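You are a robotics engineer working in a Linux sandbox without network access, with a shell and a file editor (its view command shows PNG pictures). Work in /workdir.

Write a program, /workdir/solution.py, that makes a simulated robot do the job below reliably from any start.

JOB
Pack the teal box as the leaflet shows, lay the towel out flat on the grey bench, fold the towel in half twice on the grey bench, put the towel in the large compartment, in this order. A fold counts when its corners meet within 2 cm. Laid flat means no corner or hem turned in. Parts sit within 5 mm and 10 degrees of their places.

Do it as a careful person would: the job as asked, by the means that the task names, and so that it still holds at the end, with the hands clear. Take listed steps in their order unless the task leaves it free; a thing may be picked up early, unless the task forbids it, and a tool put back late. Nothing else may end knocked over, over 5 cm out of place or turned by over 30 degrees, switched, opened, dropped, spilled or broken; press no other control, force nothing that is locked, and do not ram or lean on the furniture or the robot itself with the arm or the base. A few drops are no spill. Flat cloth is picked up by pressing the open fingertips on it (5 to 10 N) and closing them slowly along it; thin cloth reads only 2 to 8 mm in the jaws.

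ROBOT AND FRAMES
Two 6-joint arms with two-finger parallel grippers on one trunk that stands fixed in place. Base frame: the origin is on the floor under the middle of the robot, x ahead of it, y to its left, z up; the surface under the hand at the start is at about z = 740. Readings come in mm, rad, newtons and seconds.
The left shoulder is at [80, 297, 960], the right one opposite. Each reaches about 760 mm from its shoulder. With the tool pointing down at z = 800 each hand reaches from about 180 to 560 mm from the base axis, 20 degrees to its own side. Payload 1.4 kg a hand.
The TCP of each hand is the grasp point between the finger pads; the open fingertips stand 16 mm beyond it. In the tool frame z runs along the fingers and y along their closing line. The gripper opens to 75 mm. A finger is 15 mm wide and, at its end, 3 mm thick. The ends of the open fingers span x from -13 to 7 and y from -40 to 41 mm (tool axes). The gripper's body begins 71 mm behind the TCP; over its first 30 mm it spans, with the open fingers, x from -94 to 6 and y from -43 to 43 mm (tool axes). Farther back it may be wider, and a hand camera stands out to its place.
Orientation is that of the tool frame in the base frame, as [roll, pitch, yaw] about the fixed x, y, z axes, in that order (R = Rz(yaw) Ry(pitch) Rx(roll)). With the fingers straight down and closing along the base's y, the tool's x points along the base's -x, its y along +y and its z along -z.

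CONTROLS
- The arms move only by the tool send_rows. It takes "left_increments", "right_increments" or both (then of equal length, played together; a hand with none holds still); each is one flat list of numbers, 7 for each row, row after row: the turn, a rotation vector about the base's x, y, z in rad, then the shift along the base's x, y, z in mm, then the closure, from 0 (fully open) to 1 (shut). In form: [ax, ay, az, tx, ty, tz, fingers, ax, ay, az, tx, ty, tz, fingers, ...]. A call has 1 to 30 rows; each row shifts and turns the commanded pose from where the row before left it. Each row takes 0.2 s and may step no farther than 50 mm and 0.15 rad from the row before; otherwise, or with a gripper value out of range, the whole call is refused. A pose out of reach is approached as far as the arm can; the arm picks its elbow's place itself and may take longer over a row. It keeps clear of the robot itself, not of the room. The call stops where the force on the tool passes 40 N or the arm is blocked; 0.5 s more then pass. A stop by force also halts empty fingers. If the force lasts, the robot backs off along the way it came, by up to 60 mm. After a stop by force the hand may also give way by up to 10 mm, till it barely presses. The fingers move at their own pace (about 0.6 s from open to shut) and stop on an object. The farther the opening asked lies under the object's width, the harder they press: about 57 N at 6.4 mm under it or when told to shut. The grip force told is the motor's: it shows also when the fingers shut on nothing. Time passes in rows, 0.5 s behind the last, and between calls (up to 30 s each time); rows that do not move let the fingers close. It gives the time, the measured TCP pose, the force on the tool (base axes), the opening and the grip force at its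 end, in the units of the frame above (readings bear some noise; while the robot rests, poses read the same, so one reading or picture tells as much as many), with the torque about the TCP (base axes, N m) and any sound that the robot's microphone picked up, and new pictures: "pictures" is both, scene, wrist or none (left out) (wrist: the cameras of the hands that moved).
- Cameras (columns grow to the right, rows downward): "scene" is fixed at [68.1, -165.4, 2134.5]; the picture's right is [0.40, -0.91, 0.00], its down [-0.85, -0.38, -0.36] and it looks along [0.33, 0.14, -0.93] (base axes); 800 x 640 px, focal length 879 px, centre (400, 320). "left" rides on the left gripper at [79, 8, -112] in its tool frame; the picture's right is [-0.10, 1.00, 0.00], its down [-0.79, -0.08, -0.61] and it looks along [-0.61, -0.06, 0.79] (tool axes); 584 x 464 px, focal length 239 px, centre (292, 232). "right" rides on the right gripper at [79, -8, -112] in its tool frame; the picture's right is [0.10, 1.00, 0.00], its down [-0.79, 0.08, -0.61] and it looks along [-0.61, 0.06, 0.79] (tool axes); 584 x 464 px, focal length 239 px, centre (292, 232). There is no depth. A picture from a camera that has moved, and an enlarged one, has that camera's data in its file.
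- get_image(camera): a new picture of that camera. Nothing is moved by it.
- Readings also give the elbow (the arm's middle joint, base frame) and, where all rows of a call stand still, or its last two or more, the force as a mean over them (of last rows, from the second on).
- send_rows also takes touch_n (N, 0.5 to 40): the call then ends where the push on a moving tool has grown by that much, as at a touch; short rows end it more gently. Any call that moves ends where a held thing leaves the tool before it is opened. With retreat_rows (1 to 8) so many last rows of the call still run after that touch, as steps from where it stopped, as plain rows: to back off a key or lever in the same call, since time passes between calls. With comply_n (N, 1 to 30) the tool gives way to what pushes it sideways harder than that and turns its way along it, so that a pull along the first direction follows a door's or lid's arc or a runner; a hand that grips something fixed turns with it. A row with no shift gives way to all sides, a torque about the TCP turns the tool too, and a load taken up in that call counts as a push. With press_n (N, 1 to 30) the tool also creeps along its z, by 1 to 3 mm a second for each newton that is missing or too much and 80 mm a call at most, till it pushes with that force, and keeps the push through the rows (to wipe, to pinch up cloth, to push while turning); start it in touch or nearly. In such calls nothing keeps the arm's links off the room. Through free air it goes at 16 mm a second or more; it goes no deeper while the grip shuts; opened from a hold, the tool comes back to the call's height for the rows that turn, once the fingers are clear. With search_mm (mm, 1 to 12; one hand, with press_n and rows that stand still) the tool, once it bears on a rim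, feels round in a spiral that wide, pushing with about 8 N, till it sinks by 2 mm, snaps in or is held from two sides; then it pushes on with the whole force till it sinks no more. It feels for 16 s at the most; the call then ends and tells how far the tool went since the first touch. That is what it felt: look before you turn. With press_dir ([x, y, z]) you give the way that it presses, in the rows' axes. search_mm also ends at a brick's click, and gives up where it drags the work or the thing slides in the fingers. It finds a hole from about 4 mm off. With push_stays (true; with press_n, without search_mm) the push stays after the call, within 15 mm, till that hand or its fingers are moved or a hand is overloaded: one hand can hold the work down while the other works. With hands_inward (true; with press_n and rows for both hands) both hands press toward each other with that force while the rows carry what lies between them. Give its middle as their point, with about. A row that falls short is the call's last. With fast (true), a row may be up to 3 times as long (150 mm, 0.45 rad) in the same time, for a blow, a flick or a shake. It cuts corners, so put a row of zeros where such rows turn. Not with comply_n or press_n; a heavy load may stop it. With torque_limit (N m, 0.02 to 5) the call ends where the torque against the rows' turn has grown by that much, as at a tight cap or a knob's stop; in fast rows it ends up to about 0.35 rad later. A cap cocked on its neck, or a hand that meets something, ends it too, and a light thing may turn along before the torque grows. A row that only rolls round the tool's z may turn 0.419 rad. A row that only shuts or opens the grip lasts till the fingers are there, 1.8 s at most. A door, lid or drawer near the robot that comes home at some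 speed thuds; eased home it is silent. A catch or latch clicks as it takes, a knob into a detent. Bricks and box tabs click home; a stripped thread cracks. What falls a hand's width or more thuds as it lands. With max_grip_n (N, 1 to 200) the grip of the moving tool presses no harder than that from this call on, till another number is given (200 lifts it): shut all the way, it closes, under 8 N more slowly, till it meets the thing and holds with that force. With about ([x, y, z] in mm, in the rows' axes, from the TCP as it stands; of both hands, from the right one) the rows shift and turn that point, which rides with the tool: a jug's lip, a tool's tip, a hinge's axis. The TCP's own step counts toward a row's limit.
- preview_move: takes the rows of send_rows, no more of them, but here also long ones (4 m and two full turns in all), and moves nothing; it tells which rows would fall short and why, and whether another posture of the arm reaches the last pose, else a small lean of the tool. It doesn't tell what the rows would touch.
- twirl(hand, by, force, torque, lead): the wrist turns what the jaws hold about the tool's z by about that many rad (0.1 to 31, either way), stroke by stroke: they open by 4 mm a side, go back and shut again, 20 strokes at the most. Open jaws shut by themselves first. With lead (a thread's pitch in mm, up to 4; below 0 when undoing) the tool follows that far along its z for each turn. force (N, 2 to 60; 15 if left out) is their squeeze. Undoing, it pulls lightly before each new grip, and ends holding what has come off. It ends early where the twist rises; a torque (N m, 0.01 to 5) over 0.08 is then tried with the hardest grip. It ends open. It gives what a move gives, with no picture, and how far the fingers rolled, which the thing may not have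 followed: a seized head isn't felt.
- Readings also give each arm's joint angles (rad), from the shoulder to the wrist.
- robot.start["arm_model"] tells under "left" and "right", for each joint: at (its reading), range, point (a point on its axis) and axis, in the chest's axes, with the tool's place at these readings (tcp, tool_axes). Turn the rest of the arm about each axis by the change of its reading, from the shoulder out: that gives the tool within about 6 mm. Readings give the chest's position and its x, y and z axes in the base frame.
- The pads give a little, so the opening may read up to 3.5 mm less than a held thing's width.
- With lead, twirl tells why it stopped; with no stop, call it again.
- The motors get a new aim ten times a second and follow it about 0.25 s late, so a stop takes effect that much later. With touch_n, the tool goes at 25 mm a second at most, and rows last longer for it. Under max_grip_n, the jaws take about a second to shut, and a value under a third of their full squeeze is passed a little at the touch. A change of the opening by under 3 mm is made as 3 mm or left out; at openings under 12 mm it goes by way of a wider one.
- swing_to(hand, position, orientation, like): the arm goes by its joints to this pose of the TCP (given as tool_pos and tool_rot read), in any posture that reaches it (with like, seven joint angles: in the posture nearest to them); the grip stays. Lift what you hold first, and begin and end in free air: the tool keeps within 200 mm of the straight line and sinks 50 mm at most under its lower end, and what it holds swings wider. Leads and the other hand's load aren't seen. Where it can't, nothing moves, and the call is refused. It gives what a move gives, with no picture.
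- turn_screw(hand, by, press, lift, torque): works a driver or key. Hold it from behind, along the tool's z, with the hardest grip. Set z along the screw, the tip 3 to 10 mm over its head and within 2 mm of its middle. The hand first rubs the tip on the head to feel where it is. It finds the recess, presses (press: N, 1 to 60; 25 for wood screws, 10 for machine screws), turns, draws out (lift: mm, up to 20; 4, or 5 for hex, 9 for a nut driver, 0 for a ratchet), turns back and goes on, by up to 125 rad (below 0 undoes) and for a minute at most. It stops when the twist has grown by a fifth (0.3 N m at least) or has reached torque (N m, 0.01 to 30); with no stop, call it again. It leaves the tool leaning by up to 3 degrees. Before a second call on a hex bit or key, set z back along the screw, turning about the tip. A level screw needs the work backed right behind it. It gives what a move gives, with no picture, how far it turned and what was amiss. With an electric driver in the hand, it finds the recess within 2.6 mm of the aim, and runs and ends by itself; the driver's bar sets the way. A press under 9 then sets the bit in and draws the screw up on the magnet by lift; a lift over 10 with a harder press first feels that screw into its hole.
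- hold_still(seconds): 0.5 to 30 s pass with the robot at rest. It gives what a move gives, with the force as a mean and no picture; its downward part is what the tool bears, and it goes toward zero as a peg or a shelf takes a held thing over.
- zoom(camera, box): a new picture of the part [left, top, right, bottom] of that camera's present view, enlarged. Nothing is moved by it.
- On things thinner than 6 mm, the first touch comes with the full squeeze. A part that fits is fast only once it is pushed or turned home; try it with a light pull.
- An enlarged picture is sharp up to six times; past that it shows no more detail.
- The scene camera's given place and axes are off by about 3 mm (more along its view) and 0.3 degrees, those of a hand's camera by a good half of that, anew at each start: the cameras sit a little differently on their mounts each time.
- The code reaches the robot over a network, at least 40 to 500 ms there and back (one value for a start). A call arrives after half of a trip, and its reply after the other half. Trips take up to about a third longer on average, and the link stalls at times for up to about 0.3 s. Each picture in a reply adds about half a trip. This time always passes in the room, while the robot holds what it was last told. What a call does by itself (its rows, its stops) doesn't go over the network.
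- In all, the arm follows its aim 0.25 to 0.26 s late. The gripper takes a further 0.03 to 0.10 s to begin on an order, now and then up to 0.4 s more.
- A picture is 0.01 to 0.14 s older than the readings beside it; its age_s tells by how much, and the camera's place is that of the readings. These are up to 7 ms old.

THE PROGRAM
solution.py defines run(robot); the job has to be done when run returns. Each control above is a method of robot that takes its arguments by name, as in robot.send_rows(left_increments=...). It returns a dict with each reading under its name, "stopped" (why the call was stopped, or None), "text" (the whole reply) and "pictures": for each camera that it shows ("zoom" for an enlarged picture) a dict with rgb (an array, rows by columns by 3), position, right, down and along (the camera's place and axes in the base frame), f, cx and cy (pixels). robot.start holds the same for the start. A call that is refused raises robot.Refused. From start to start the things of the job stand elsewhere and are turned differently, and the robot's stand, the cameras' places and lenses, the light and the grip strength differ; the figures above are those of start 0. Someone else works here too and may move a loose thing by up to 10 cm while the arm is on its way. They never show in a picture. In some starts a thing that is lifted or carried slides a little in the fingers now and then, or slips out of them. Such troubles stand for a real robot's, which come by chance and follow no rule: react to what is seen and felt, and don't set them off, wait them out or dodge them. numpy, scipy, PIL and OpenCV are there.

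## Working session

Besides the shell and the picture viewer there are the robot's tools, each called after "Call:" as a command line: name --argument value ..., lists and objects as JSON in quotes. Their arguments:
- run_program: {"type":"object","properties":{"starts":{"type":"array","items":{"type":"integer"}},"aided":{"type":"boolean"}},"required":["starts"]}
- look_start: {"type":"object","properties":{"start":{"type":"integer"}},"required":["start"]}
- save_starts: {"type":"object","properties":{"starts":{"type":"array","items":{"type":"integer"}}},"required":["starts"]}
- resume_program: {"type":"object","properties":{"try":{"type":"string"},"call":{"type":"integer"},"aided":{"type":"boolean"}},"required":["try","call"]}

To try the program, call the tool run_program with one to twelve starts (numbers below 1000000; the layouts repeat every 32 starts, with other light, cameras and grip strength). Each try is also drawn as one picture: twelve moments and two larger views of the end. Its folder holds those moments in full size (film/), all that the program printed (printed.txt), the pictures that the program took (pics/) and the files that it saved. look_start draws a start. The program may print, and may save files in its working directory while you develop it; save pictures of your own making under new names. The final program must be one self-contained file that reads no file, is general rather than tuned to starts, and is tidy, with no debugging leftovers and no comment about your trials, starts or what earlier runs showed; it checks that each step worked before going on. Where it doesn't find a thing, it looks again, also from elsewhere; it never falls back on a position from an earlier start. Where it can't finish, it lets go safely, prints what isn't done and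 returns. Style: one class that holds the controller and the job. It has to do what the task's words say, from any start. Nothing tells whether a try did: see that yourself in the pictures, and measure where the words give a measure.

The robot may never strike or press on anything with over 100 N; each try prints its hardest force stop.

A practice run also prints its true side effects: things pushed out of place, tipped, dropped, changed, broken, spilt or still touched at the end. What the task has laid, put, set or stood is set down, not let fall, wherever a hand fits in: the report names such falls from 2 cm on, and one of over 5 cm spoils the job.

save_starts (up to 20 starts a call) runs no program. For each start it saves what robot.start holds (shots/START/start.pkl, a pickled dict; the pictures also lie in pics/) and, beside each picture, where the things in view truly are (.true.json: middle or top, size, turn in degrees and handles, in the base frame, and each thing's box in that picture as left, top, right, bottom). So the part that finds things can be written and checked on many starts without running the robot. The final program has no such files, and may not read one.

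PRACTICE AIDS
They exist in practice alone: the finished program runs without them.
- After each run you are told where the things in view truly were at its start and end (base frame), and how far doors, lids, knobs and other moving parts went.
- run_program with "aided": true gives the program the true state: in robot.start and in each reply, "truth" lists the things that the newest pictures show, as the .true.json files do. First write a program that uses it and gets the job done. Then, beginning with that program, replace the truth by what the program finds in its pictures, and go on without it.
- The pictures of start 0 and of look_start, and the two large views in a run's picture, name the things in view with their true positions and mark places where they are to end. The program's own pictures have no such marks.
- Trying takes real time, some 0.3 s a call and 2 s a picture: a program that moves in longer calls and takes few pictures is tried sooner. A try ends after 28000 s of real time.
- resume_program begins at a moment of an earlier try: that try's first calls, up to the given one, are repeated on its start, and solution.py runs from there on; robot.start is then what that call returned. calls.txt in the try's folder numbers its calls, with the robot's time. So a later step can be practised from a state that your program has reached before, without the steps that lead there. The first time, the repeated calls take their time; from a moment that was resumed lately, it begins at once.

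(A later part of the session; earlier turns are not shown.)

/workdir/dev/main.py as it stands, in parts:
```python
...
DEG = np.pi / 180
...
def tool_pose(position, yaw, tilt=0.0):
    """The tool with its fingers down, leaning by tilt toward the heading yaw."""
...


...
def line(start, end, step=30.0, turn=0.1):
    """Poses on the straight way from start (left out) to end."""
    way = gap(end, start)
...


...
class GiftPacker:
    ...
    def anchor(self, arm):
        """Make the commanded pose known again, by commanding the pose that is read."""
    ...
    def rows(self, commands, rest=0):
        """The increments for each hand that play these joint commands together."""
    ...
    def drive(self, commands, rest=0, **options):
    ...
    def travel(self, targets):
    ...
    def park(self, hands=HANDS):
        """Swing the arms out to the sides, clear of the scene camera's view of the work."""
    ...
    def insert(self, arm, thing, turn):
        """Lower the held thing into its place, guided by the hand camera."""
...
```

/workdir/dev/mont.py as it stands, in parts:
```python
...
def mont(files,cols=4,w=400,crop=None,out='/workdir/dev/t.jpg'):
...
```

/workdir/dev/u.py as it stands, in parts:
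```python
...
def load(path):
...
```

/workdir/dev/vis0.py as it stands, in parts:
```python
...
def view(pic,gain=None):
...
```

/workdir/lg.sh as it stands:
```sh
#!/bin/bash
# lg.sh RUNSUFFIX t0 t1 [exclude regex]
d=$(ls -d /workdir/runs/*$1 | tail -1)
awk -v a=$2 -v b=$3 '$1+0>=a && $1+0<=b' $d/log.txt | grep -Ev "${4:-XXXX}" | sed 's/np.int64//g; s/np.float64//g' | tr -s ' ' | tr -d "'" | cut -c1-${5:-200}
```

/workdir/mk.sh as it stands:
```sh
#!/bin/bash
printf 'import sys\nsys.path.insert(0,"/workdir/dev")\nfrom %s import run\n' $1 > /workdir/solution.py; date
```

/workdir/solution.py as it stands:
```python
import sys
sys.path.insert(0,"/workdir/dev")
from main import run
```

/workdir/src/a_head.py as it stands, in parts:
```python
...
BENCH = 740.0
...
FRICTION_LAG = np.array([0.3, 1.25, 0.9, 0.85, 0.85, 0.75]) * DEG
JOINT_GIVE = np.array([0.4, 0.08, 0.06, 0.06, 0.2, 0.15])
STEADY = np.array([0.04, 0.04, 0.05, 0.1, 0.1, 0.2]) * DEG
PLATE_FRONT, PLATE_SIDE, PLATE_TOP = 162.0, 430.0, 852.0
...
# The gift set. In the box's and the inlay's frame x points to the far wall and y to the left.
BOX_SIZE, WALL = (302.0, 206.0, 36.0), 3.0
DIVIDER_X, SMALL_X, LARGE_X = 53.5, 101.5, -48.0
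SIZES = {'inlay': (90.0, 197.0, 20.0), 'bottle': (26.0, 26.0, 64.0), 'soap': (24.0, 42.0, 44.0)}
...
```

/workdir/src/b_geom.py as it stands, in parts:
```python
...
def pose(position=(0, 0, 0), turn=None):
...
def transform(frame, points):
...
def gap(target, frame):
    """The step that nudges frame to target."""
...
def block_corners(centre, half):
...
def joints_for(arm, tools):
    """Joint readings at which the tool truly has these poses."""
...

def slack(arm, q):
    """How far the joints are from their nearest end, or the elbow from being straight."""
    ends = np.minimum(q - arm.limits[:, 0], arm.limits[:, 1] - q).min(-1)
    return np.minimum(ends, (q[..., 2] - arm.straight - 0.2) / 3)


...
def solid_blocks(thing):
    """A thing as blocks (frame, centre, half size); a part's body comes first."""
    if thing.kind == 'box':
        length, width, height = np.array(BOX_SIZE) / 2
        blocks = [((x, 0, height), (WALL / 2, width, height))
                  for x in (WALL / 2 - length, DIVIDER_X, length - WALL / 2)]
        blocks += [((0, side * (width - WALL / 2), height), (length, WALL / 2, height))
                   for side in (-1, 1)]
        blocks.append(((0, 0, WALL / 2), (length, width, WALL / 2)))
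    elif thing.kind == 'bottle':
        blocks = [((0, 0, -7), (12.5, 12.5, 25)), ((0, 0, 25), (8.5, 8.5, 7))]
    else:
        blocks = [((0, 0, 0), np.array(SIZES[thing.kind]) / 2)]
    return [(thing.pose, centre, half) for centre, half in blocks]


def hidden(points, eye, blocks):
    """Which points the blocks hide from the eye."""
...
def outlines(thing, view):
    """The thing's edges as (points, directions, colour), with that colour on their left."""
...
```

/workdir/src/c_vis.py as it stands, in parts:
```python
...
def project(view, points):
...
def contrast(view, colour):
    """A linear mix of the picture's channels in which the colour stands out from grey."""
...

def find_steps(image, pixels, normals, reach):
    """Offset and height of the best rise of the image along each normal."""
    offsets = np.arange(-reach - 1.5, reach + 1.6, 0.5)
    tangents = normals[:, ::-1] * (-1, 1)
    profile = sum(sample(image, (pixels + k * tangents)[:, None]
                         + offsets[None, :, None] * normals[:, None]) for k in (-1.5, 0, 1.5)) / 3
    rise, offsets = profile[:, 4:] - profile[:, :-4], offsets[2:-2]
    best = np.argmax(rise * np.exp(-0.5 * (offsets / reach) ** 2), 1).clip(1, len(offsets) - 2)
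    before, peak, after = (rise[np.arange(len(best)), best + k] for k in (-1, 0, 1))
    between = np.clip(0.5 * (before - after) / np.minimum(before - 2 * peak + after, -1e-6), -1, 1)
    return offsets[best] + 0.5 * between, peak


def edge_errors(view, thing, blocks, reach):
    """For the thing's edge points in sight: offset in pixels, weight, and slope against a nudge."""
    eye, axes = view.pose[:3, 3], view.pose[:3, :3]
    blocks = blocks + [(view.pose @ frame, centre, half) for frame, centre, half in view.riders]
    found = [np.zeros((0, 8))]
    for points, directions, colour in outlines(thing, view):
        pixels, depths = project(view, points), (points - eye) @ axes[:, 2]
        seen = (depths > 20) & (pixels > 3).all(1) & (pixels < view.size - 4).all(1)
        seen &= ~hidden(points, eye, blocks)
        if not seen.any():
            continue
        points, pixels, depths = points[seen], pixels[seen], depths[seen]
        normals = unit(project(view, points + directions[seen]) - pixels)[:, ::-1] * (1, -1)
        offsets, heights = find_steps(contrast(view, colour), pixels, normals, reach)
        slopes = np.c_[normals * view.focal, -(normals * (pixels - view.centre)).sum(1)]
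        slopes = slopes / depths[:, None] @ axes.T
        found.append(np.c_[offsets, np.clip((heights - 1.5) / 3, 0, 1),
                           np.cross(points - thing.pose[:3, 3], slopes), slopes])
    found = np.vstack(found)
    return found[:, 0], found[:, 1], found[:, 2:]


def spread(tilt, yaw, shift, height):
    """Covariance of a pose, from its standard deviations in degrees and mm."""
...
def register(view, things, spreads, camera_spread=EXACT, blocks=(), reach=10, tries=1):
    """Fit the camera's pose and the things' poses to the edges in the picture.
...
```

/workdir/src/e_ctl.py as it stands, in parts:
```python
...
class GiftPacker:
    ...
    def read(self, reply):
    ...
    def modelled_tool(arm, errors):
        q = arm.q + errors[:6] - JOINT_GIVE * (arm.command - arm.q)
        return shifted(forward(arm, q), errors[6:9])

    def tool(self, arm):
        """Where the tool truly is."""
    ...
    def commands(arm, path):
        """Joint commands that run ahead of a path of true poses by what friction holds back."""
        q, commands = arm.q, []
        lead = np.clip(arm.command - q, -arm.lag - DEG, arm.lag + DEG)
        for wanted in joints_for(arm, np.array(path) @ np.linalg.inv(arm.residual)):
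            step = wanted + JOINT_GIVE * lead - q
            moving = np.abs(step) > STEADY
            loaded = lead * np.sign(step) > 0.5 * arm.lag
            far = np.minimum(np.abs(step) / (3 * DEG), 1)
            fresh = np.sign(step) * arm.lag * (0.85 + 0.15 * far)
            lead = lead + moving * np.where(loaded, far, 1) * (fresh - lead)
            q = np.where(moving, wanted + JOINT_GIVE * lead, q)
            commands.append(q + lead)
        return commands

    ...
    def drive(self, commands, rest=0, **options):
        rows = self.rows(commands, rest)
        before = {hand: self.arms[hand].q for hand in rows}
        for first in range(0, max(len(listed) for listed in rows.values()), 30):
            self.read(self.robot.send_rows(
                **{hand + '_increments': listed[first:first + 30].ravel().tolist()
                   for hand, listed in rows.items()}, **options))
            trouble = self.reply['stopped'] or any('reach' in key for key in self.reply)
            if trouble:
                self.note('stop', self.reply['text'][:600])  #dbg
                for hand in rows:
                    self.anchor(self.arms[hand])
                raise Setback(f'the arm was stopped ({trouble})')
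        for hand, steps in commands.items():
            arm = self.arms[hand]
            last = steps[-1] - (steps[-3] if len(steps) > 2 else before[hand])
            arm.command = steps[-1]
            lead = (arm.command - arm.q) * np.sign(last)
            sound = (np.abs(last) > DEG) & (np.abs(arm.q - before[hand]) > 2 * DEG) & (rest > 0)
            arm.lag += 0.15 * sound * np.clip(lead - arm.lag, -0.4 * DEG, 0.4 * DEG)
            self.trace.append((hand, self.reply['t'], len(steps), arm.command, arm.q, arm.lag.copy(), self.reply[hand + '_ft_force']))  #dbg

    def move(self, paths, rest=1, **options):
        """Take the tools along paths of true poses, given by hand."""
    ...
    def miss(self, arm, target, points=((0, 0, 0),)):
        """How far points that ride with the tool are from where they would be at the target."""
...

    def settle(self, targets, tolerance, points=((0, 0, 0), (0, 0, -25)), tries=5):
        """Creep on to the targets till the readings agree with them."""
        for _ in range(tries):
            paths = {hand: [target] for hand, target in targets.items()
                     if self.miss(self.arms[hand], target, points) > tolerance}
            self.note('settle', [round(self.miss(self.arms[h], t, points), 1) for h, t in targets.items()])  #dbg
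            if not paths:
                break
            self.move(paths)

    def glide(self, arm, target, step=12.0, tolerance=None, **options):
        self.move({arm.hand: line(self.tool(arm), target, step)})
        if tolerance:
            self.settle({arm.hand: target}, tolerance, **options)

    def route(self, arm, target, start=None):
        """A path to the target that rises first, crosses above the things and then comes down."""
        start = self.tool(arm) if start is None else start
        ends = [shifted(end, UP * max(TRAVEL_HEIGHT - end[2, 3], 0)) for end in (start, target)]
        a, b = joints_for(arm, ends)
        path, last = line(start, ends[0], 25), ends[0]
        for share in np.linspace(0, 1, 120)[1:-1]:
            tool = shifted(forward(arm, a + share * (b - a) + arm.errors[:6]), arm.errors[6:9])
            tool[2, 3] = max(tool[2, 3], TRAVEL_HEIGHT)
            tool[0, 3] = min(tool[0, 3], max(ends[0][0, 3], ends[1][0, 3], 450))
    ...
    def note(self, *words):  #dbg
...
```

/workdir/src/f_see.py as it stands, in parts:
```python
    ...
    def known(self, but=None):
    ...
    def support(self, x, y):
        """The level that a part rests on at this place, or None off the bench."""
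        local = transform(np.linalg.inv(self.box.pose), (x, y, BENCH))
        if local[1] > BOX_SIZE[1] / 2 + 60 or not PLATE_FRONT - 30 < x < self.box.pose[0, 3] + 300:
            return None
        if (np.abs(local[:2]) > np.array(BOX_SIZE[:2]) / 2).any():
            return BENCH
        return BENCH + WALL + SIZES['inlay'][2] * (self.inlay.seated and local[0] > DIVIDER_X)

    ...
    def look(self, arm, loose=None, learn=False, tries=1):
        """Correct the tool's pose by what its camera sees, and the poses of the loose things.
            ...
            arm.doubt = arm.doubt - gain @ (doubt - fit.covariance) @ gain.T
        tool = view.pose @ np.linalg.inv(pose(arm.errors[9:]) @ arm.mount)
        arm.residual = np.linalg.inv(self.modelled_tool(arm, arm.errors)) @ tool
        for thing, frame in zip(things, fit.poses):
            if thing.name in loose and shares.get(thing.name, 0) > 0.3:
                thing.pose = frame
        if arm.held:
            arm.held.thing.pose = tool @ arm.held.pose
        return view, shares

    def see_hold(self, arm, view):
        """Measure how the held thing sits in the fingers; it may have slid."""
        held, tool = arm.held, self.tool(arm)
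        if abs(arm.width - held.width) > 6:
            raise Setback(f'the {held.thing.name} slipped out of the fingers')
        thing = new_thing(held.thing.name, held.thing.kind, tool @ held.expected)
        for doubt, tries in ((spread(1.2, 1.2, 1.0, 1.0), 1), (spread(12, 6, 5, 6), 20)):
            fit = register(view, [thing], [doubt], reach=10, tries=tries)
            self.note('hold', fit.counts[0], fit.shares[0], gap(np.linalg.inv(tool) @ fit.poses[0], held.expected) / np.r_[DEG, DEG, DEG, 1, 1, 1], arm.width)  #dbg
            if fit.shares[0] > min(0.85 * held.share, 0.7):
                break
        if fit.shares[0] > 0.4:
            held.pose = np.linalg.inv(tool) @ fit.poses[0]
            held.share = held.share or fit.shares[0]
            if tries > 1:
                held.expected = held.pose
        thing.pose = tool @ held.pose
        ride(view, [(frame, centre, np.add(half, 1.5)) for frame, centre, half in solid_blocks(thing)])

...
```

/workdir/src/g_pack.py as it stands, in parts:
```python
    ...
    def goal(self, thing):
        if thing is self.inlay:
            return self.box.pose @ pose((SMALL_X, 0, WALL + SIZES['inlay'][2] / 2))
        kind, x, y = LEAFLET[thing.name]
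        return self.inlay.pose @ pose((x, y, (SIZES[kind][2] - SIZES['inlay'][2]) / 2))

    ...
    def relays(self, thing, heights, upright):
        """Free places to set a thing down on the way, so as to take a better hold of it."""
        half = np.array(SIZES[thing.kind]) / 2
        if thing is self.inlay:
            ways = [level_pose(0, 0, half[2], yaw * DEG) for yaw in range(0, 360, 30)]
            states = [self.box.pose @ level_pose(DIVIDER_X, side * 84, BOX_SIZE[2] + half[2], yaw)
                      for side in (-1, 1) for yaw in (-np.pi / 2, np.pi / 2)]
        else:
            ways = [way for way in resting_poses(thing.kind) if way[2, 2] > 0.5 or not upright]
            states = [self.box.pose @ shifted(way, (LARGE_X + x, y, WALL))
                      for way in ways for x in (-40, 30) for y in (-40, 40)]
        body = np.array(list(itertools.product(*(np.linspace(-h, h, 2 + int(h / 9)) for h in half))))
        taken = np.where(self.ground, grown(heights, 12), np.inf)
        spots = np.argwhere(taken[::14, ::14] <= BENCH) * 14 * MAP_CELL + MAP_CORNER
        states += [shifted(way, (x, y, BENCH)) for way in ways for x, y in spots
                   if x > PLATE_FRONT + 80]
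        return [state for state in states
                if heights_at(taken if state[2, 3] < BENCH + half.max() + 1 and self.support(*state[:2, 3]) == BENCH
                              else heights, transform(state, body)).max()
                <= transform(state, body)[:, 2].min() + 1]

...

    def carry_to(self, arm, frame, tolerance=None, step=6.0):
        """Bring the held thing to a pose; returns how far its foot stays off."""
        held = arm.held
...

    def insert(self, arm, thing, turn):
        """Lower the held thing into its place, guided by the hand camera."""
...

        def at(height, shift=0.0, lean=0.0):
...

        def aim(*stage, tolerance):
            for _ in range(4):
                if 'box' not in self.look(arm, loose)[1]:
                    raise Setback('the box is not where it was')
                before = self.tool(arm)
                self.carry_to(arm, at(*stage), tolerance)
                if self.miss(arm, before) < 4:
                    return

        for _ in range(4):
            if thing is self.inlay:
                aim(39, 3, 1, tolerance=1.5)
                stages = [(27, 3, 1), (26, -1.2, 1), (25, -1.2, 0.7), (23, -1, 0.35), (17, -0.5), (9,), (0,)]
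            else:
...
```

View /workdir/dev/t.jpg

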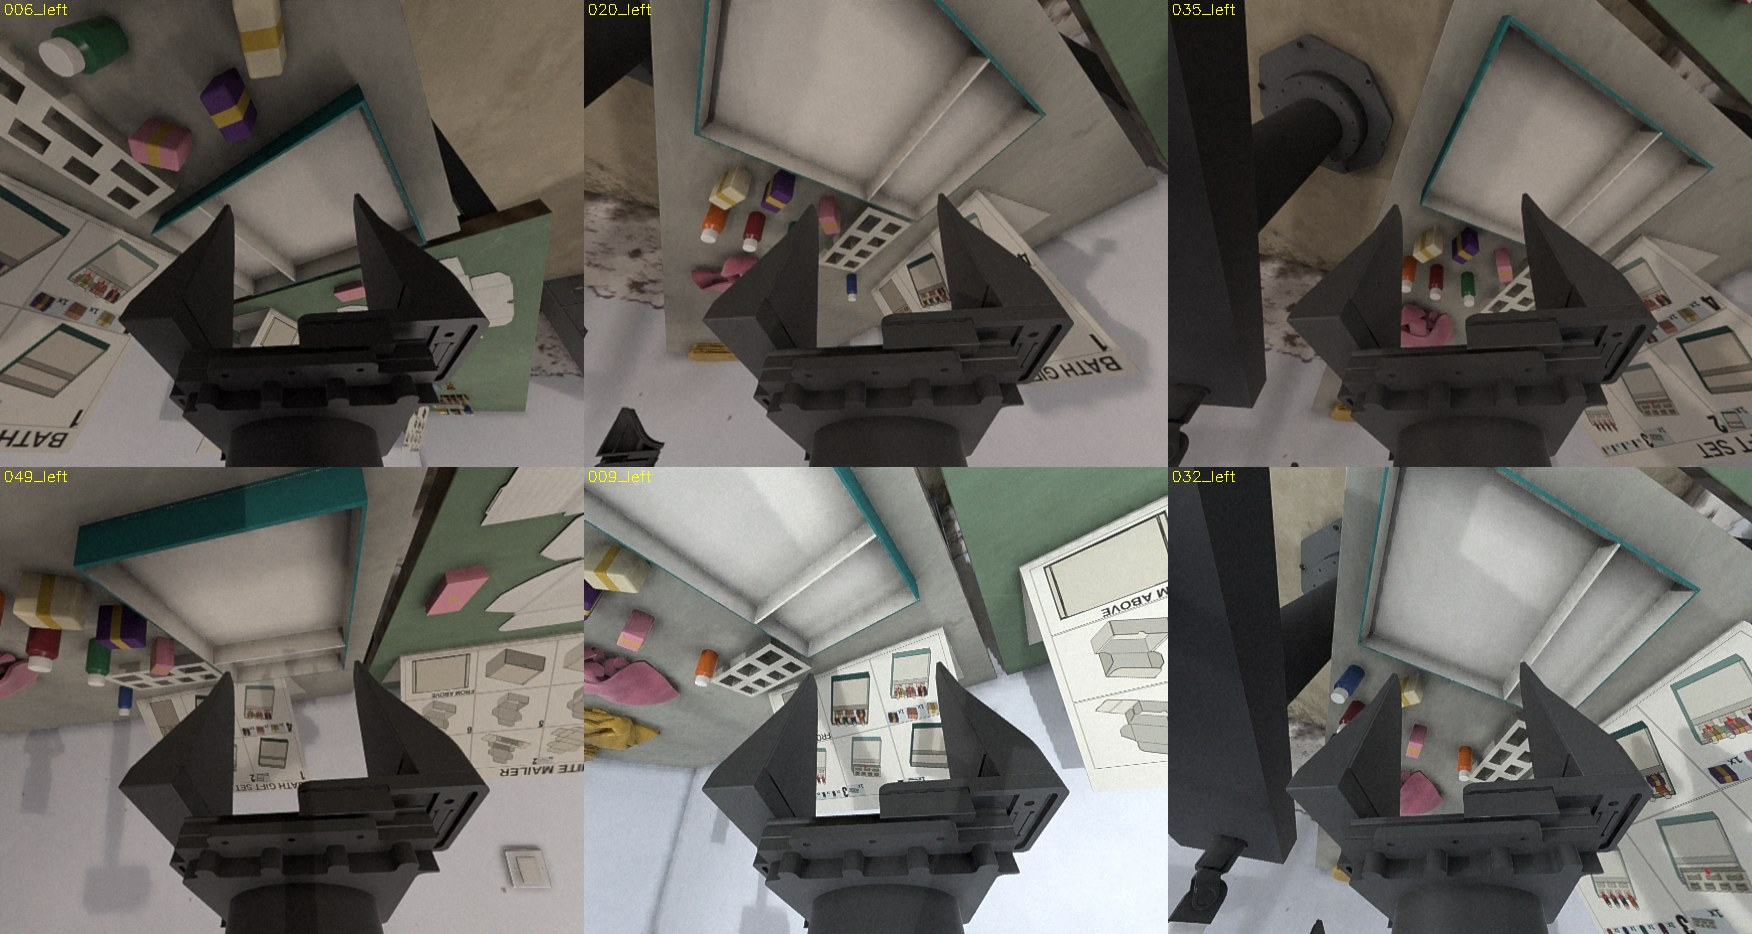

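```bash
cd /workdir; python - <<'E'
import pickle,numpy as np
np.set_printoptions(precision=2,suppress=True,linewidth=200,sign=' ',floatmode='fixed')
T=[t for t in pickle.load(open('runs/013_start7/trace.pkl','rb')) if t[0]=='left']
for a,b in zip(T,T[1:]):
    if 141<b[1]<153 or 161<b[1]<176 or 207<b[1]<213: print(f'{b[1]:.0f} n{b[2]} dc',np.degrees(b[3]-a[3]),'dq',np.degrees(b[4]-a[4]),'lead',np.degrees(b[3]-b[4]))
print(np.degrees(T[-1][5]))
E
```

```text
143 n4 dc [ -1.00   7.84   5.08 -13.15  -0.88  -1.17] dq [ -0.28   7.19   5.44 -13.30  -0.75  -1.30] lead [-0.54  1.39  0.43 -1.36 -0.82 -0.77]
144 n1 dc [-0.35  0.09 -1.51 -0.39 -0.14  0.00] dq [-0.48  0.15  0.05 -0.86 -0.21 -0.10] lead [-0.41  1.32 -1.13 -0.90 -0.74 -0.66]
145 n1 dc [ 1.07 -2.77 -0.41  2.25  0.00  0.00] dq [ 0.41 -0.59 -0.64  0.65  0.02  0.07] lead [ 0.25 -0.85 -0.89  0.70 -0.76 -0.73]
146 n1 dc [ 0.00  2.57  1.82 -1.77  0.00  0.00] dq [-0.01  0.64  0.35 -0.17 -0.03  0.01] lead [ 0.25  1.08  0.57 -0.90 -0.73 -0.74]
148 n3 dc [-0.92  6.39  2.03 -8.64 -0.70 -1.04] dq [-0.19  6.11  1.70 -7.51 -0.59 -0.84] lead [-0.48  1.37  0.89 -2.03 -0.84 -0.94]
149 n1 dc [-0.29  0.05  0.26 -0.69 -0.12 -0.22] dq [-0.19  0.11  0.69 -1.51  0.03 -0.14] lead [-0.58  1.30  0.46 -1.21 -0.99 -1.02]
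150 n1 dc [-0.14 -2.74 -1.63  2.66 -0.17  0.00] dq [-0.45 -0.55 -0.47  0.96 -0.24 -0.38] lead [-0.26 -0.89 -0.70  0.50 -0.92 -0.63]
151 n1 dc [ 1.15  2.56  0.00 -1.90  0.00  1.91] dq [ 0.30  0.79 -0.08 -0.12 -0.35  0.34] lead [ 0.59  0.88 -0.62 -1.29 -0.57  0.93]
152 n1 dc [ 0.39 -2.59  1.40 -0.36  2.07  0.21] dq [ 0.02 -0.73  0.18 -0.57  0.32  0.05] lead [ 0.95 -0.98  0.61 -1.07  1.18  1.10]
153 n1 dc [ 0.39  2.58 -1.39  2.24  0.42  0.18] dq [ 0.47  0.45 -0.17  0.67  0.57  0.05] lead [ 0.88  1.16 -0.61  0.50  1.03  1.23]
163 n8 dc [ 0.58  4.59  3.94 -8.68 -0.25 -1.82] dq [ 0.21  4.49  4.02 -9.09 -0.28 -0.27] lead [ 0.27  1.41  0.31 -0.93 -0.80 -0.87]
165 n1 dc [ 0.00  0.21 -1.34  0.00  0.00  0.00] dq [ 0.07  0.33 -0.01 -0.23 -0.12 -0.25] lead [ 0.20  1.29 -1.02 -0.70 -0.68 -0.62]
166 n1 dc [-0.72 -2.73 -0.33  2.04  0.00  0.00] dq [-0.34 -0.19  0.07  0.06 -0.01  0.01] lead [-0.17 -1.25 -1.42  1.28 -0.67 -0.63]
167 n1 dc [ 0.72 -0.11 -0.35  0.33  0.00  0.00] dq [ 0.26 -0.00 -0.72  1.19  0.04 -0.02] lead [ 0.28 -1.35 -1.05  0.41 -0.71 -0.62]
168 n1 dc [ 0.00 -0.11  2.09 -2.32  0.00  0.00] dq [-0.03  0.01  0.01 -0.21 -0.16 -0.11] lead [ 0.31 -1.48  1.03 -1.69 -0.55 -0.51]
169 n1 dc [ 0.07 -0.12  0.34 -0.58  1.78  1.64] dq [ 0.07 -0.06  1.02 -1.35  0.48  0.30] lead [ 0.32 -1.54  0.36 -0.91  0.75  0.83]
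170 n1 dc [ 0.00  2.96 -2.01  2.99 -2.13  0.00] dq [-0.02  0.14 -0.40  1.29 -0.63  0.24] lead [ 0.34  1.28 -1.25  0.79 -0.76  0.60]
171 n1 dc [ 0.00  0.15 -0.47 -1.99  0.00  0.00] dq [ 0.07  0.05 -0.49  0.08 -0.03  0.09] lead [ 0.27  1.37 -1.24 -1.29 -0.73  0.51]
172 n1 dc [-0.82  0.10 -0.09 -0.34  0.00 -1.71] dq [-0.35  0.03 -0.41 -0.04  0.00 -0.78] lead [-0.20  1.43 -0.91 -1.59 -0.73 -0.43]
173 n1 dc [ 0.72  0.07  1.99 -0.28  0.00  1.68] dq [ 0.29  0.03  0.41 -0.57 -0.09  0.42] lead [ 0.23  1.47  0.68 -1.30 -0.64  0.83]
174 n1 dc [-0.72  0.04  0.00  2.57  1.77  0.00] dq [-0.26 -0.05  0.18  0.76  0.57  0.15] lead [-0.23  1.57  0.49  0.51  0.56  0.68]
175 n1 dc [ 0.00  0.09 -1.41 -1.96 -1.76  0.00] dq [-0.02  0.44 -0.33  0.03 -0.20  0.22] lead [-0.21  1.22 -0.58 -1.48 -1.00  0.46]
208 n2 dc [ 2.55  3.25 -5.07  6.69  5.67 -0.48] dq [ 1.70  2.85 -5.35  4.56  3.66 -0.66] lead [ 0.54  1.66 -0.73  1.25  1.01 -0.67]
209 n1 dc [ 0.33  0.32  1.60  0.31  0.15  0.00] dq [ 0.19  0.04  0.05  0.01  0.32 -0.19] lead [ 0.68  1.95  0.83  1.54  0.83 -0.47]
210 n1 dc [ 0.19  0.27  0.13  0.27 -2.18  1.72] dq [ 0.10  0.01  0.01  0.00 -0.18  0.25] lead [ 0.77  2.21  0.95  1.81 -1.16  0.99]
211 n1 dc [ 0.14  0.25  0.13  0.25 -0.36  0.32] dq [ 0.05  0.03  0.02 -0.04  0.04  0.37] lead [ 0.85  2.43  1.06  2.10 -1.55  0.95]
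212 n1 dc [ 0.11  0.21  0.11  0.14 -0.38 -0.00] dq [ 0.04 -0.02  0.05 -0.03 -0.10  0.03] lead [ 0.93  2.66  1.12  2.27 -1.83  0.92]
[ 0.34  1.41  0.78  1.03  1.05  0.78]
```

```bash
cd /workdir; ls runs/013_start7/pics | grep left.png | head -20 | tr '\n' ' '; cat > dev/e6.py <<'E'
from main import *
import pickle
def run(robot):
    j=GiftPacker(robot); rng=np.random.default_rng(1); L=[]
    for a in j.arms.values(): j.anchor(a)
    j.park(['right']); arm=j.arms['left']
    for P in (tool_pose((500,330,900),0,20*DEG),tool_pose((350,180,880),.4,5*DEG)):
        j.travel({'left':P}); q0=arm.q.copy()
        j.drive({'left':[arm.q]},2)
        for k in range(70):
            m=np.array([1,0,1,0,1,0] if k%2 else [0,1,0,1,0,1])
            s=np.where(np.abs(arm.q-q0)>1.5*DEG,np.sign(q0-arm.q),rng.choice([-1,1],6))
            p=m*s*rng.uniform(.25,1,6)*np.array([2.4,4.2,3.6,4.2,4,4])*DEG
            q,c=arm.q.copy(),arm.command.copy()
            if len(j.rows({'left':[q+p,q]})['left'])>2: continue
            j.drive({'left':[q+p,q]},1)
            L.append((q,c,p,arm.q.copy()))
    pickle.dump(L,open('pulse.pkl','wb'))
E
./mk.sh e6
```

```text
000_left.png 009_left.png 012_left.png 015_left.png 018_left.png 020_left.png 043_left.png 047_left.png 052_left.png 056_left.png 062_left.png 076_left.png 080_left.png 086_left.png 091_left.png 100_left.png 104_left.png 112_left.png 125_left.png 127_left.png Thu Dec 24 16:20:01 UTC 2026
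```

Call:
run_program --starts '[7,12]'

```text
start 7: the program ran to its end; ended at 182 s after 146 calls; force stops 0; side effects: none; picture: runs/014_start7/film.png
truly, at the start (base frame, mm): foam inlay middle [506.0, 109.0, 750.0], turned -90.0 degrees; orange lotion bottle middle [280.0, 64.0, 772.0], turned -130.0 degrees; blue lotion bottle middle [610.0, 125.0, 772.0], turned -174.0 degrees; green lotion bottle middle [241.0, 158.0, 772.0], turned 166.0 degrees; red lotion bottle middle [305.0, 135.0, 772.0], turned -177.0 degrees; purple wrapped soap middle [350.0, 165.0, 762.0], turned -90.0 degrees; pink wrapped soap middle [385.0, 103.0, 762.0], turned -7.0 degrees; cream wrapped soap middle [412.0, 181.0, 762.0], turned 151.0 degrees; towel middle [370.0, -147.0, 762.0], its own corners [[283.0, -89.0, 760.0], [412.0, -129.0, 742.0], [396.0, -69.0, 743.0], [277.0, -243.0, 743.0]], 26% lying open; grey bench top [545.0, -280.0, 740.0], turned -90.0 degrees; large compartment top [342.0, 330.0, 744.0], turned -90.0 degrees; teal box middle [390.0, 330.0, 758.0], turned -90.0 degrees; yellow t-shirt middle [447.0, -490.0, 762.0], its own corners (two of the hem, then the upper outer ends) [[396.0, -513.0, 743.0], [451.0, -484.0, 742.0], [479.0, -552.0, 741.0], [403.0, -375.0, 741.0]], the middle of its top edge [492.0, -455.0, 742.0], 22% lying open
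truly, at the end (base frame, mm): foam inlay middle [506.0, 109.0, 750.0], turned -90.0 degrees; orange lotion bottle middle [280.0, 64.0, 772.0], turned -130.0 degrees; blue lotion bottle middle [610.0, 125.0, 772.0], turned -174.0 degrees; green lotion bottle middle [241.0, 158.0, 772.0], turned 166.0 degrees; red lotion bottle middle [305.0, 135.0, 772.0], turned -177.0 degrees; purple wrapped soap middle [350.0, 165.0, 762.0], turned -90.0 degrees; pink wrapped soap middle [385.0, 103.0, 762.0], turned -7.0 degrees; cream wrapped soap middle [412.0, 181.0, 762.0], turned 151.0 degrees; towel middle [370.0, -147.0, 762.0], its own corners [[283.0, -89.0, 760.0], [412.0, -129.0, 742.0], [396.0, -69.0, 743.0], [277.0, -243.0, 743.0]], 26% lying open; grey bench top [545.0, -280.0, 740.0], turned -90.0 degrees; large compartment top [342.0, 330.0, 744.0], turned -90.0 degrees; teal box middle [390.0, 330.0, 758.0], turned -90.0 degrees; yellow t-shirt middle [447.0, -490.0, 762.0], its own corners (two of the hem, then the upper outer ends) [[396.0, -513.0, 743.0], [451.0, -484.0, 742.0], [479.0, -552.0, 741.0], [403.0, -375.0, 741.0]], the middle of its top edge [492.0, -455.0, 742.0], 22% lying open; pink sample box middle [395.0, 555.0, 748.0], turned 0.0 degrees; gift box leaflet middle [758.0, 145.0, 873.0], turned -92.0 degrees; white mailer right inner wall middle [260.0, 571.0, 741.0], turned to 0.0 degrees (shut 90.0, open 0.0)
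truly, parts that move: white mailer right lid wing turns from 90 (shut) to 0 (open) degrees: 0 at the start, 0 to 0 on the way, 0 at the end; white mailer right back ear turns from 90 (shut) to 0 (open) degrees: 0 at the start, 0 to 0 on the way, 0 at the end; white mailer right inner wall turns from 90 (shut) to 0 (open) degrees: 0 at the start, 0 to 0 on the way, 0 at the end

start 12: the program ran to its end; ended at 181 s after 146 calls; force stops 0; side effects: none; picture: runs/014_start12/film.png
truly, at the start (base frame, mm): foam inlay middle [636.0, 63.0, 750.0], turned -89.0 degrees; orange lotion bottle middle [347.0, 80.0, 772.0], turned 87.0 degrees; blue lotion bottle middle [451.0, 100.0, 772.0], turned 75.0 degrees; green lotion bottle middle [384.0, 138.0, 772.0], turned -81.0 degrees; red lotion bottle middle [318.0, 190.0, 772.0], turned -52.0 degrees; purple wrapped soap middle [321.0, 28.0, 762.0], turned 38.0 degrees; pink wrapped soap middle [527.0, 105.0, 762.0], turned 78.0 degrees; cream wrapped soap middle [465.0, 184.0, 762.0], turned -146.0 degrees; towel middle [450.0, -136.0, 764.0], its own corners [[440.0, -62.0, 759.0], [489.0, -129.0, 743.0], [478.0, -67.0, 743.0], [346.0, -209.0, 744.0]], 22% lying open; grey bench top [645.0, -280.0, 740.0], turned -90.0 degrees; large compartment top [442.0, 330.0, 744.0], turned -90.0 degrees; teal box middle [490.0, 330.0, 758.0], turned -90.0 degrees; white mailer right inner wall middle [360.0, 571.0, 741.0], turned to 0.0 degrees (shut 90.0, open 0.0); pink sample box middle [495.0, 555.0, 748.0], turned 0.0 degrees
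truly, at the end (base frame, mm): foam inlay middle [636.0, 63.0, 750.0], turned -89.0 degrees; orange lotion bottle middle [347.0, 80.0, 772.0], turned 87.0 degrees; blue lotion bottle middle [451.0, 100.0, 772.0], turned 75.0 degrees; green lotion bottle middle [384.0, 138.0, 772.0], turned -81.0 degrees; red lotion bottle middle [318.0, 190.0, 772.0], turned -52.0 degrees; purple wrapped soap middle [321.0, 28.0, 762.0], turned 38.0 degrees; pink wrapped soap middle [527.0, 105.0, 762.0], turned 78.0 degrees; cream wrapped soap middle [465.0, 184.0, 762.0], turned -146.0 degrees; towel middle [450.0, -136.0, 764.0], its own corners [[440.0, -62.0, 759.0], [489.0, -129.0, 743.0], [478.0, -67.0, 743.0], [346.0, -209.0, 744.0]], 22% lying open; grey bench top [645.0, -280.0, 740.0], turned -90.0 degrees; large compartment top [442.0, 330.0, 744.0], turned -90.0 degrees; teal box middle [490.0, 330.0, 758.0], turned -90.0 degrees; white mailer right inner wall middle [360.0, 571.0, 741.0], turned to 0.0 degrees (shut 90.0, open 0.0); pink sample box middle [495.0, 555.0, 748.0], turned 0.0 degrees
truly, parts that move: white mailer right inner wall turns from 90 (shut) to 0 (open) degrees: 0 at the start, 0 to 0 on the way, 0 at the end; white mailer right wall top turns from 90 (shut) to 0 (open) degrees: 0 at the start, 0 to 0 on the way, 0 at the end; white mailer right back ear turns from 90 (shut) to 0 (open) degrees: 0 at the start, 0 to 0 on the way, 0 at the end
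```

```bash
cd /workdir; python - <<'E'
import pickle,numpy as np,cv2,sys,glob
sys.path.insert(0,'dev')
im=np.full((600,1500,3),255,np.uint8)
for s,cols in ((7,((0,0,255),(0,160,255))),(12,((255,0,0),(0,160,0)))):
    L=pickle.load(open(f'runs/014_start{s}/pulse.pkl','rb'))
    for i,(q,c,p,q1) in enumerate(L):
        for j in range(6):
            if p[j]: cv2.circle(im,(int(250+j%3*500+np.degrees(p[j])*55),int(150+j//3*300-np.degrees(q1-q)[j]*100)),3,cols[i>len(L)//2],-1)
for j in range(6):
    x,y=250+j%3*500,150+j//3*300
    for k in range(-4,5): cv2.line(im,(x+k*55,y-140),(x+k*55,y+140),(200,200,200) if k else (0,0,0))
    for k in (-1,-.5,0,.5,1): cv2.line(im,(x-240,int(y+k*100)),(x+240,int(y+k*100)),(200,200,200) if k else (0,0,0))
from mont import mont
mont([f'runs/013_start7/pics/{n:03d}_left.png' for n in (52,62,91,100,112,125)],3,500,out='dev/t2.jpg')
cv2.imwrite('dev/t.jpg',np.vstack([im,cv2.imread('dev/t2.jpg')]))
E
```

```text
(no output)
```

View /workdir/dev/t.jpg

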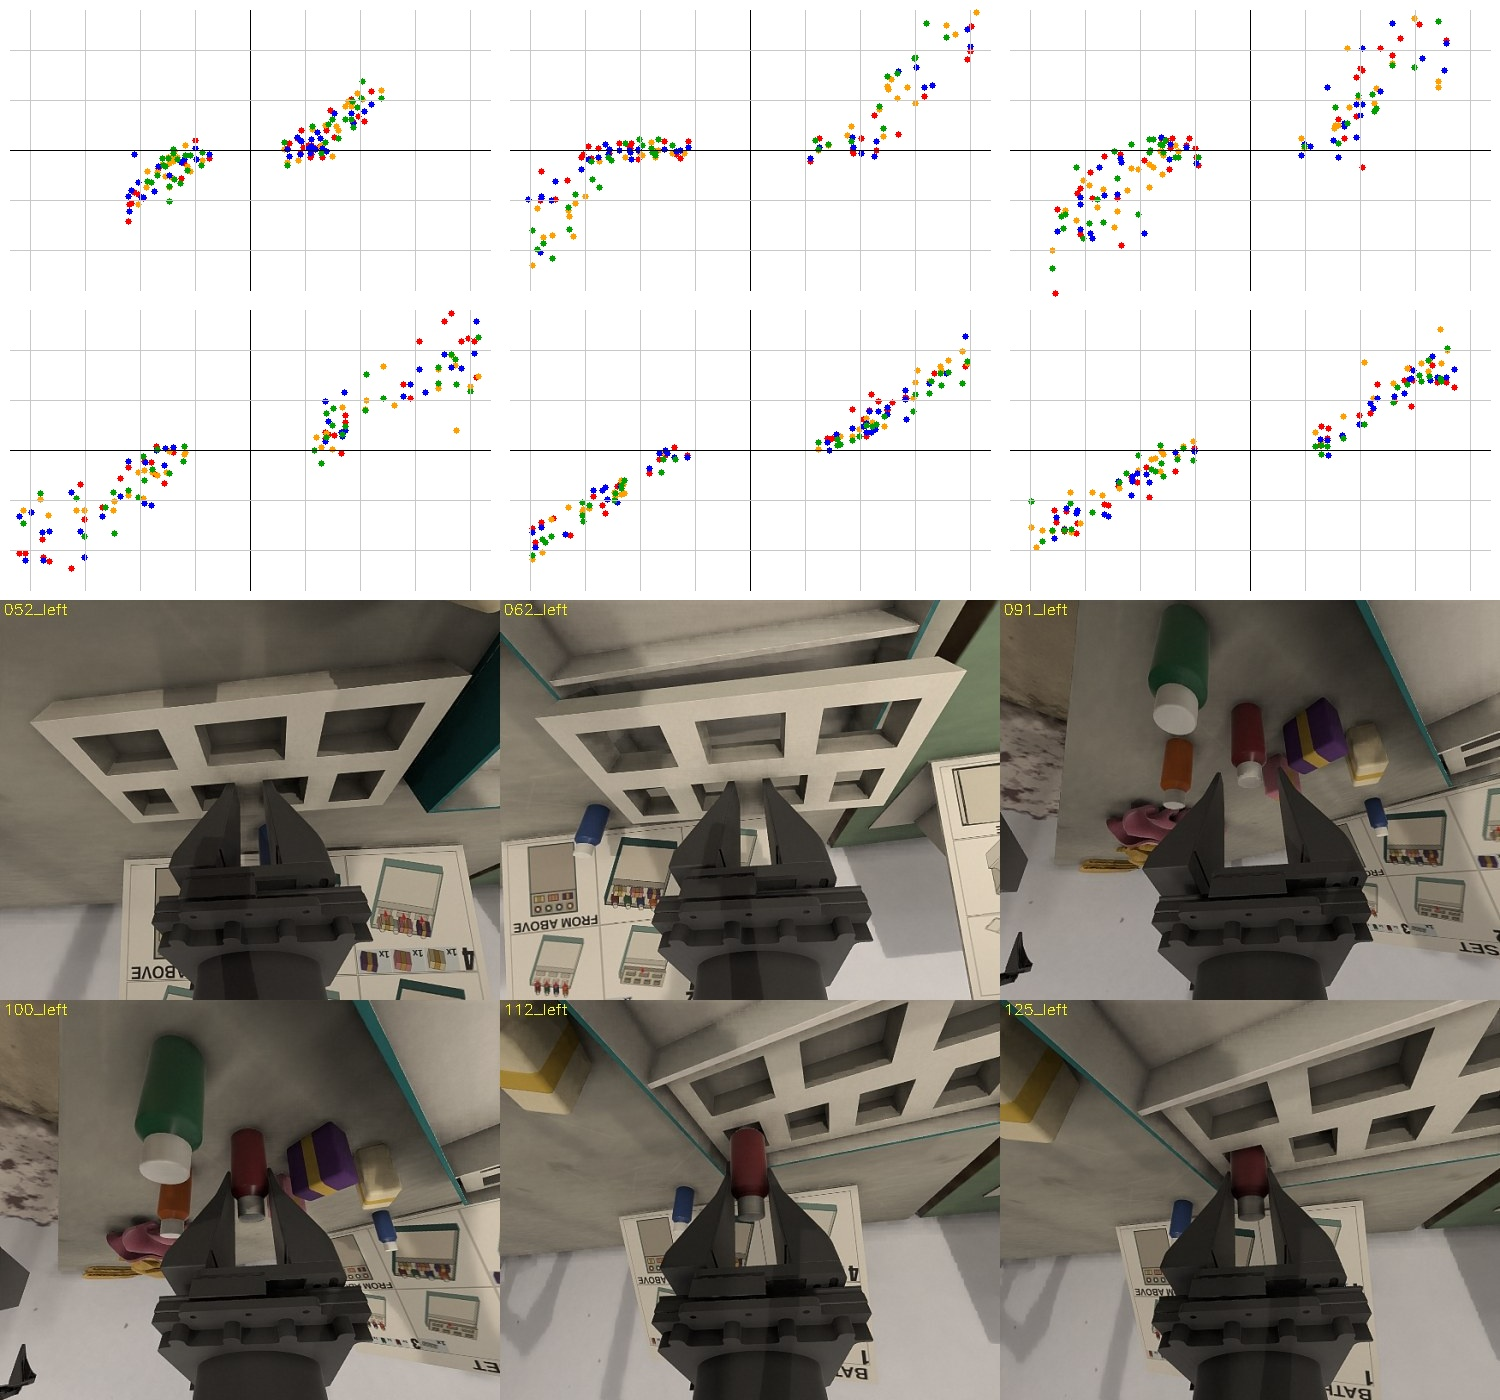

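```bash
cd /workdir; python - <<'E'
def sub(f,a,b,n=1):
    s=open('/workdir/src/'+f).read(); assert a in s,(f,a); open('/workdir/src/'+f,'w').write(s.replace(a,b))
def between(f,a,b,new):
    s=open('/workdir/src/'+f).read(); i=s.index(a); j=s.index(b,i); open('/workdir/src/'+f,'w').write(s[:i]+new+s[j:])
open('/workdir/dev/ed.py','w').write('''def sub(f,a,b):
    s=open('/workdir/src/'+f).read(); assert a in s,(f,a); open('/workdir/src/'+f,'w').write(s.replace(a,b))
def between(f,a,b,new):
    s=open('/workdir/src/'+f).read(); i=s.index(a); j=s.index(b,i) if b else len(s); open('/workdir/src/'+f,'w').write(s[:i]+new+s[j:])
''')
sub('a_head.py',"JOINT_GIVE = np.array([0.4, 0.08, 0.06, 0.06, 0.2, 0.15])\n","""JOINT_GIVE = np.array([0.4, 0.07, 0.04, 0.04, 0.2, 0.15])
GIVE_RANGE = np.array([0.35, 3.0, 3.0, 3.0, 0.9, 0.9]) * DEG
# A one-row pulse moves a joint by PULSE_GAIN times what it has over the joint's breakaway.
BREAKAWAY = np.array([[0.95, 2.75, 1.55, 1.2, 1.25, 1.1], [0.95, 1.9, 1.2, 1.05, 1.25, 1.1]]) * DEG
PULSE_GAIN = np.array([0.5, 0.68, 0.6, 0.5, 0.38, 0.38])
""")
sub('a_head.py',"STEADY = np.array([0.04, 0.04, 0.05, 0.1, 0.1, 0.2]) * DEG","STEADY = np.array([0.05, 0.06, 0.07, 0.1, 0.12, 0.2]) * DEG")
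sub('b_geom.py','def slack(arm, q):','''def give(lead):
    """How far a motor's reading runs ahead of its joint when the command leads by this much."""
    return JOINT_GIVE * np.clip(lead, -GIVE_RANGE, GIVE_RANGE)


def slack(arm, q):''')
sub('e_ctl.py',"JOINT_GIVE * (arm.command - arm.q)","give(arm.command - arm.q)")
sub('e_ctl.py',"JOINT_GIVE * lead","give(lead)")
between('e_ctl.py',"    def settle(","    def glide(",'''    def settle(self, targets, tolerance, points=((0, 0, 0), (0, 0, -25)), tries=5):
        """Tap the joints on to the targets; pushed slowly they would stick and then jump past."""
        breakaways = {hand: BREAKAWAY.copy() for hand in targets}
        for _ in range(tries):
            self.note('settle', [round(self.miss(self.arms[h], t, points), 1) for h, t in targets.items()])  #dbg
            taps, commands = {}, {}
            for hand, target in targets.items():
                arm = self.arms[hand]
                if self.miss(arm, target, points) > tolerance:
                    q = arm.q - give(arm.command - arm.q)
                    step = joints_for(arm, target @ np.linalg.inv(arm.residual)) - q
                    step = step * (np.abs(step) > STEADY) / max(np.abs(step).max() / DEG, 1)
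                    ways = np.int32(step > 0), np.arange(6)
                    pulse = np.sign(step) * breakaways[hand][ways] + step / PULSE_GAIN
                    taps[hand], commands[hand] = (q, step, ways), [q, q + pulse, q + step]
            if not taps:
                break
            self.drive(commands, 1)
            for hand, (q, step, ways) in taps.items():
                arm = self.arms[hand]
                short = (q + step - arm.q + give(arm.command - arm.q)) * np.sign(step)
                breakaways[hand][ways] += np.clip(1.3 * short, -0.25 * DEG, 0.25 * DEG)

''')
sub('e_ctl.py',"        self.move({arm.hand: line(self.tool(arm), target, step)})\n        if tolerance:","        if not tolerance or self.miss(arm, target) > 6:\n            self.move({arm.hand: line(self.tool(arm), target, step)})\n        if tolerance:")
sub('e_ctl.py',"sound = (np.abs(last) > DEG) & (np.abs(arm.q - before[hand]) > 2 * DEG) & (rest > 0)","sound = (np.abs(last) > DEG) & (np.abs(arm.q - before[hand]) > 3 * DEG) & (rest > 0)")
# vision: caps in either polarity; hidden foot
sub('c_vis.py',"def find_steps(image, pixels, normals, reach):","def find_steps(image, pixels, normals, reach, either_way):")
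sub('c_vis.py',"    best = np.argmax(rise * np.exp","    rise = np.abs(rise) if either_way else rise\n    best = np.argmax(rise * np.exp")
sub('c_vis.py',"offsets, heights = find_steps(contrast(view, colour), pixels, normals, reach)","offsets, heights = find_steps(contrast(view, colour), pixels, normals, reach,\n                                      (thing.kind, colour) == ('bottle', 'white'))")
sub('f_see.py',"            fit = register(view, [thing], [doubt], reach=10, tries=tries)","            fit = register(view, [thing], [doubt], blocks=blocks, reach=10, tries=tries)")
sub('f_see.py',"        for doubt, tries in ((spread(1.2","        blocks = [block for other in self.known(held.thing) for block in solid_blocks(other)]\n        for doubt, tries in ((spread(1.2")
sub('f_see.py',"""        return view, shares

    def see_hold""","""        self.overlay(view, self.known())  #dbg
        return view, shares

    def overlay(self, view, things):  #dbg
        import os, pickle; os.makedirs('ov', exist_ok=True)  #dbg
        name = f"ov/{self.reply['t']:06.1f}"  #dbg
        im = cv2.resize(np.uint8(np.clip(view.image[:, :, ::-1] * 1.15, 0, 255)), None, fx=2, fy=2)  #dbg
        for t in things:  #dbg
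            blocks = [b for o in things if o is not t for b in solid_blocks(o)] + [(view.pose @ f, c, h) for f, c, h in view.riders[:7]]  #dbg
            for p, d, c in outlines(t, view):  #dbg
                for u in project(view, p[~hidden(p, view.pose[:3, 3], blocks)]):  #dbg
                    if np.abs(u).max() < 2000: cv2.circle(im, tuple(np.int32(u * 32 + 8)), 12, (0, 255, 255), -1, shift=4)  #dbg
        cv2.imwrite(name + '.jpg', im)  #dbg

    def see_hold""")
# insertion: tapped entry
between('g_pack.py',"    def carry_to(","    def insert(",'''    def carry_to(self, arm, frame, tolerance=None, step=6.0, **options):
        """Bring the held thing to a pose; returns how far its foot stays off."""
        held = arm.held
        foot = block_corners((0, 0, 0), np.array(SIZES[held.thing.kind]) / 2)
        foot = transform(held.pose, foot[np.argsort(transform(frame, foot)[:, 2])[:4]])
        target = frame @ np.linalg.inv(held.pose)
        self.glide(arm, target, step, tolerance, points=foot, **options)
        return self.miss(arm, target, foot)

''')
between('g_pack.py',"        for _ in range(4):\n            if thing is self.inlay:","            self.look(arm, loose)\n            if np.linalg",'''        for _ in range(4):
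            if thing is self.inlay:
                aim(39, 3, 1, tolerance=2.0)
                stages = [(27, 3, 1), (26, -1.2, 1), (25, -1.2, 0.7), (23, -1, 0.35), (17, -0.5), (9,), (0,)]
            else:
                aim(24, tolerance=1.0)
                stages = [(20,), (16,), (9,), (0,)]
            for stage in stages:
                tapped = stage[-1] == 1 or stage in ((20,), (16,))
                off = self.carry_to(arm, at(*stage), 1.5 if tapped else None, 4, tries=3)
                self.note('stage', stage, off, gap(self.tool(arm) @ arm.held.pose, at(*stage)) / np.r_[DEG, DEG, DEG, 1, 1, 1], self.reply[arm.hand + '_ft_force'])  #dbg
''')
sub('g_pack.py',"self.box.pose @ pose((SMALL_X, 0, WALL + SIZES","self.box.pose @ pose((SMALL_X, 0, FLOOR + SIZES")
sub('g_pack.py',"(LARGE_X + x, y, WALL)","(LARGE_X + x, y, FLOOR)")
sub('f_see.py',"return BENCH + WALL + SIZES","return BENCH + FLOOR + SIZES")
sub('a_head.py',"BOX_SIZE, WALL = (302.0, 206.0, 36.0), 3.0","BOX_SIZE, WALL, FLOOR = (302.0, 206.0, 36.0), 3.0, 4.0")
sub('b_geom.py',"blocks.append(((0, 0, WALL / 2), (length, width, WALL / 2)))","blocks.append(((0, 0, FLOOR / 2), (length, width, FLOOR / 2)))")
E
./build.sh; ./mk.sh main; ./lg.sh 013_start1 100 260 'track|errors|settle|look' 150 | head -60
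```

```text
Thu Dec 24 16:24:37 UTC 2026
116 grip 17.6 20.3
116 hold 329 0.79 [ 0.34 -0.21 0.19 1.72 -1.57 -1.52] 17.6
123 hold 330 0.82 [-0.14 0.06 -0.08 0.28 -0.12 -0.27] 17.6
131 hold 330 0.83 [ 0.05 0.09 -0.14 0.28 -0.13 -0.39] 17.6
144 stage (27, 3, 1) 1.68 [-0.18 -0.13 0.03 -0.08 -0.29 1.25] [ 3.5 0.9 -1.9]
151 stage (26, -1.2, 1) 3.25 [-0.22 -0.27 0.27 1.01 -0.18 2.28] [-2.2 0.4 0.7]
153 stage (25, -1.2, 0.7) 3.66 [ 0.5 -0.61 -0.53 2.35 -1.16 -0.93] [-3.5 -0.5 0.6]
154 stage (23, -1, 0.35) 2.3 [-0.01 -0.62 0.01 1.48 -1.46 0.24] [-3.2 1. -0.4]
156 stage (17, -0.5) 2.76 [-0.25 -0.51 -0.01 0.58 -2.2 0.61] [-3. -1.2 0.1]
157 stage (9,) 3.04 [-0.14 -0.12 0.37 1.3 -0.42 1.99] [-3.7 -0.6 -0.4]
159 stage (0,) 2.71 [ 0.04 -0.34 0.02 1.52 0.29 1.87] [-0.7 -1. 3.2]
159 hold 324 0.67 [ 0.15 0.49 -0.05 -0.51 -0.11 0.06] 17.6
159 hold 323 0.69 [ 0.39 1.19 0.25 -2.06 -0.08 0.91] 17.6
159 not in [-0. 0.02 -0. 5.91 1.35 1.03]
162 hold 329 0.88 [-0.36 -1.19 -0.28 1.99 -0.07 -1.01] 17.6
162 SETBACK the box is not where it was
171 find inlay 0.82
171 plan inlay 2 0.21 [(left, (7), [593.0, 329.0, 753.0], 1)]
171 preview every row is in reach
197 grip 17.6 19.6
197 hold 377 0.83 [-0.06 -0.07 0.05 -0.24 -0.07 -0.69] 17.6
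202 hold 377 0.94 [-0.08 -0.1 -0.05 0.07 -0. -0.11] 17.6
210 hold 377 0.93 [-0.13 -0.08 -0.05 0.05 -0.01 -0.09] 17.6
217 hold 377 0.94 [-0.13 -0.08 -0.05 0.05 -0.01 -0.09] 17.6
232 stage (27, 3, 1) 3.11 [ 0.02 -0.45 -0.19 2.55 -0.95 -0.2 ] [ 3.5 0.3 -1.1]
235 stage (26, -1.2, 1) 1.0 [-0.03 0.05 0.11 -0.67 -0.29 -0.32] [-0.1 0.9 -1.4]
236 stage (25, -1.2, 0.7) 2.0 [ 0.1 -0.11 -0.09 -0.63 -1.65 0.66] [-4.1 0.3 -0.4]
238 stage (23, -1, 0.35) 3.08 [-0.27 -0.14 -0.3 -0.87 -2.24 -1.42] [-3.9 0.4 -0.3]
240 stage (17, -0.5) 2.42 [ 0.3 0.11 -0.19 -1.79 -0.71 -0.19] [-4.7 -0.6 0.6]
241 stage (9,) 1.57 [ 0.12 0.18 -0.19 0.4 -1.25 0.2 ] [-3.4 -0.2 0.2]
243 stage (0,) 3.2 [-0.12 -0.32 -0. 0.33 -1.54 2.31] [-0.7 -0.6 1.1]
243 hold 377 0.83 [-0.04 0.32 -0.11 -0.04 -0.03 -0.09] 17.6
247 seat inlay [1.53 1.18 0.74] 0.38
253 plan red 2 0.58 [(left, (18), [612.0, 258.0, 775.0], 1)]
253 preview every row is in reach
```

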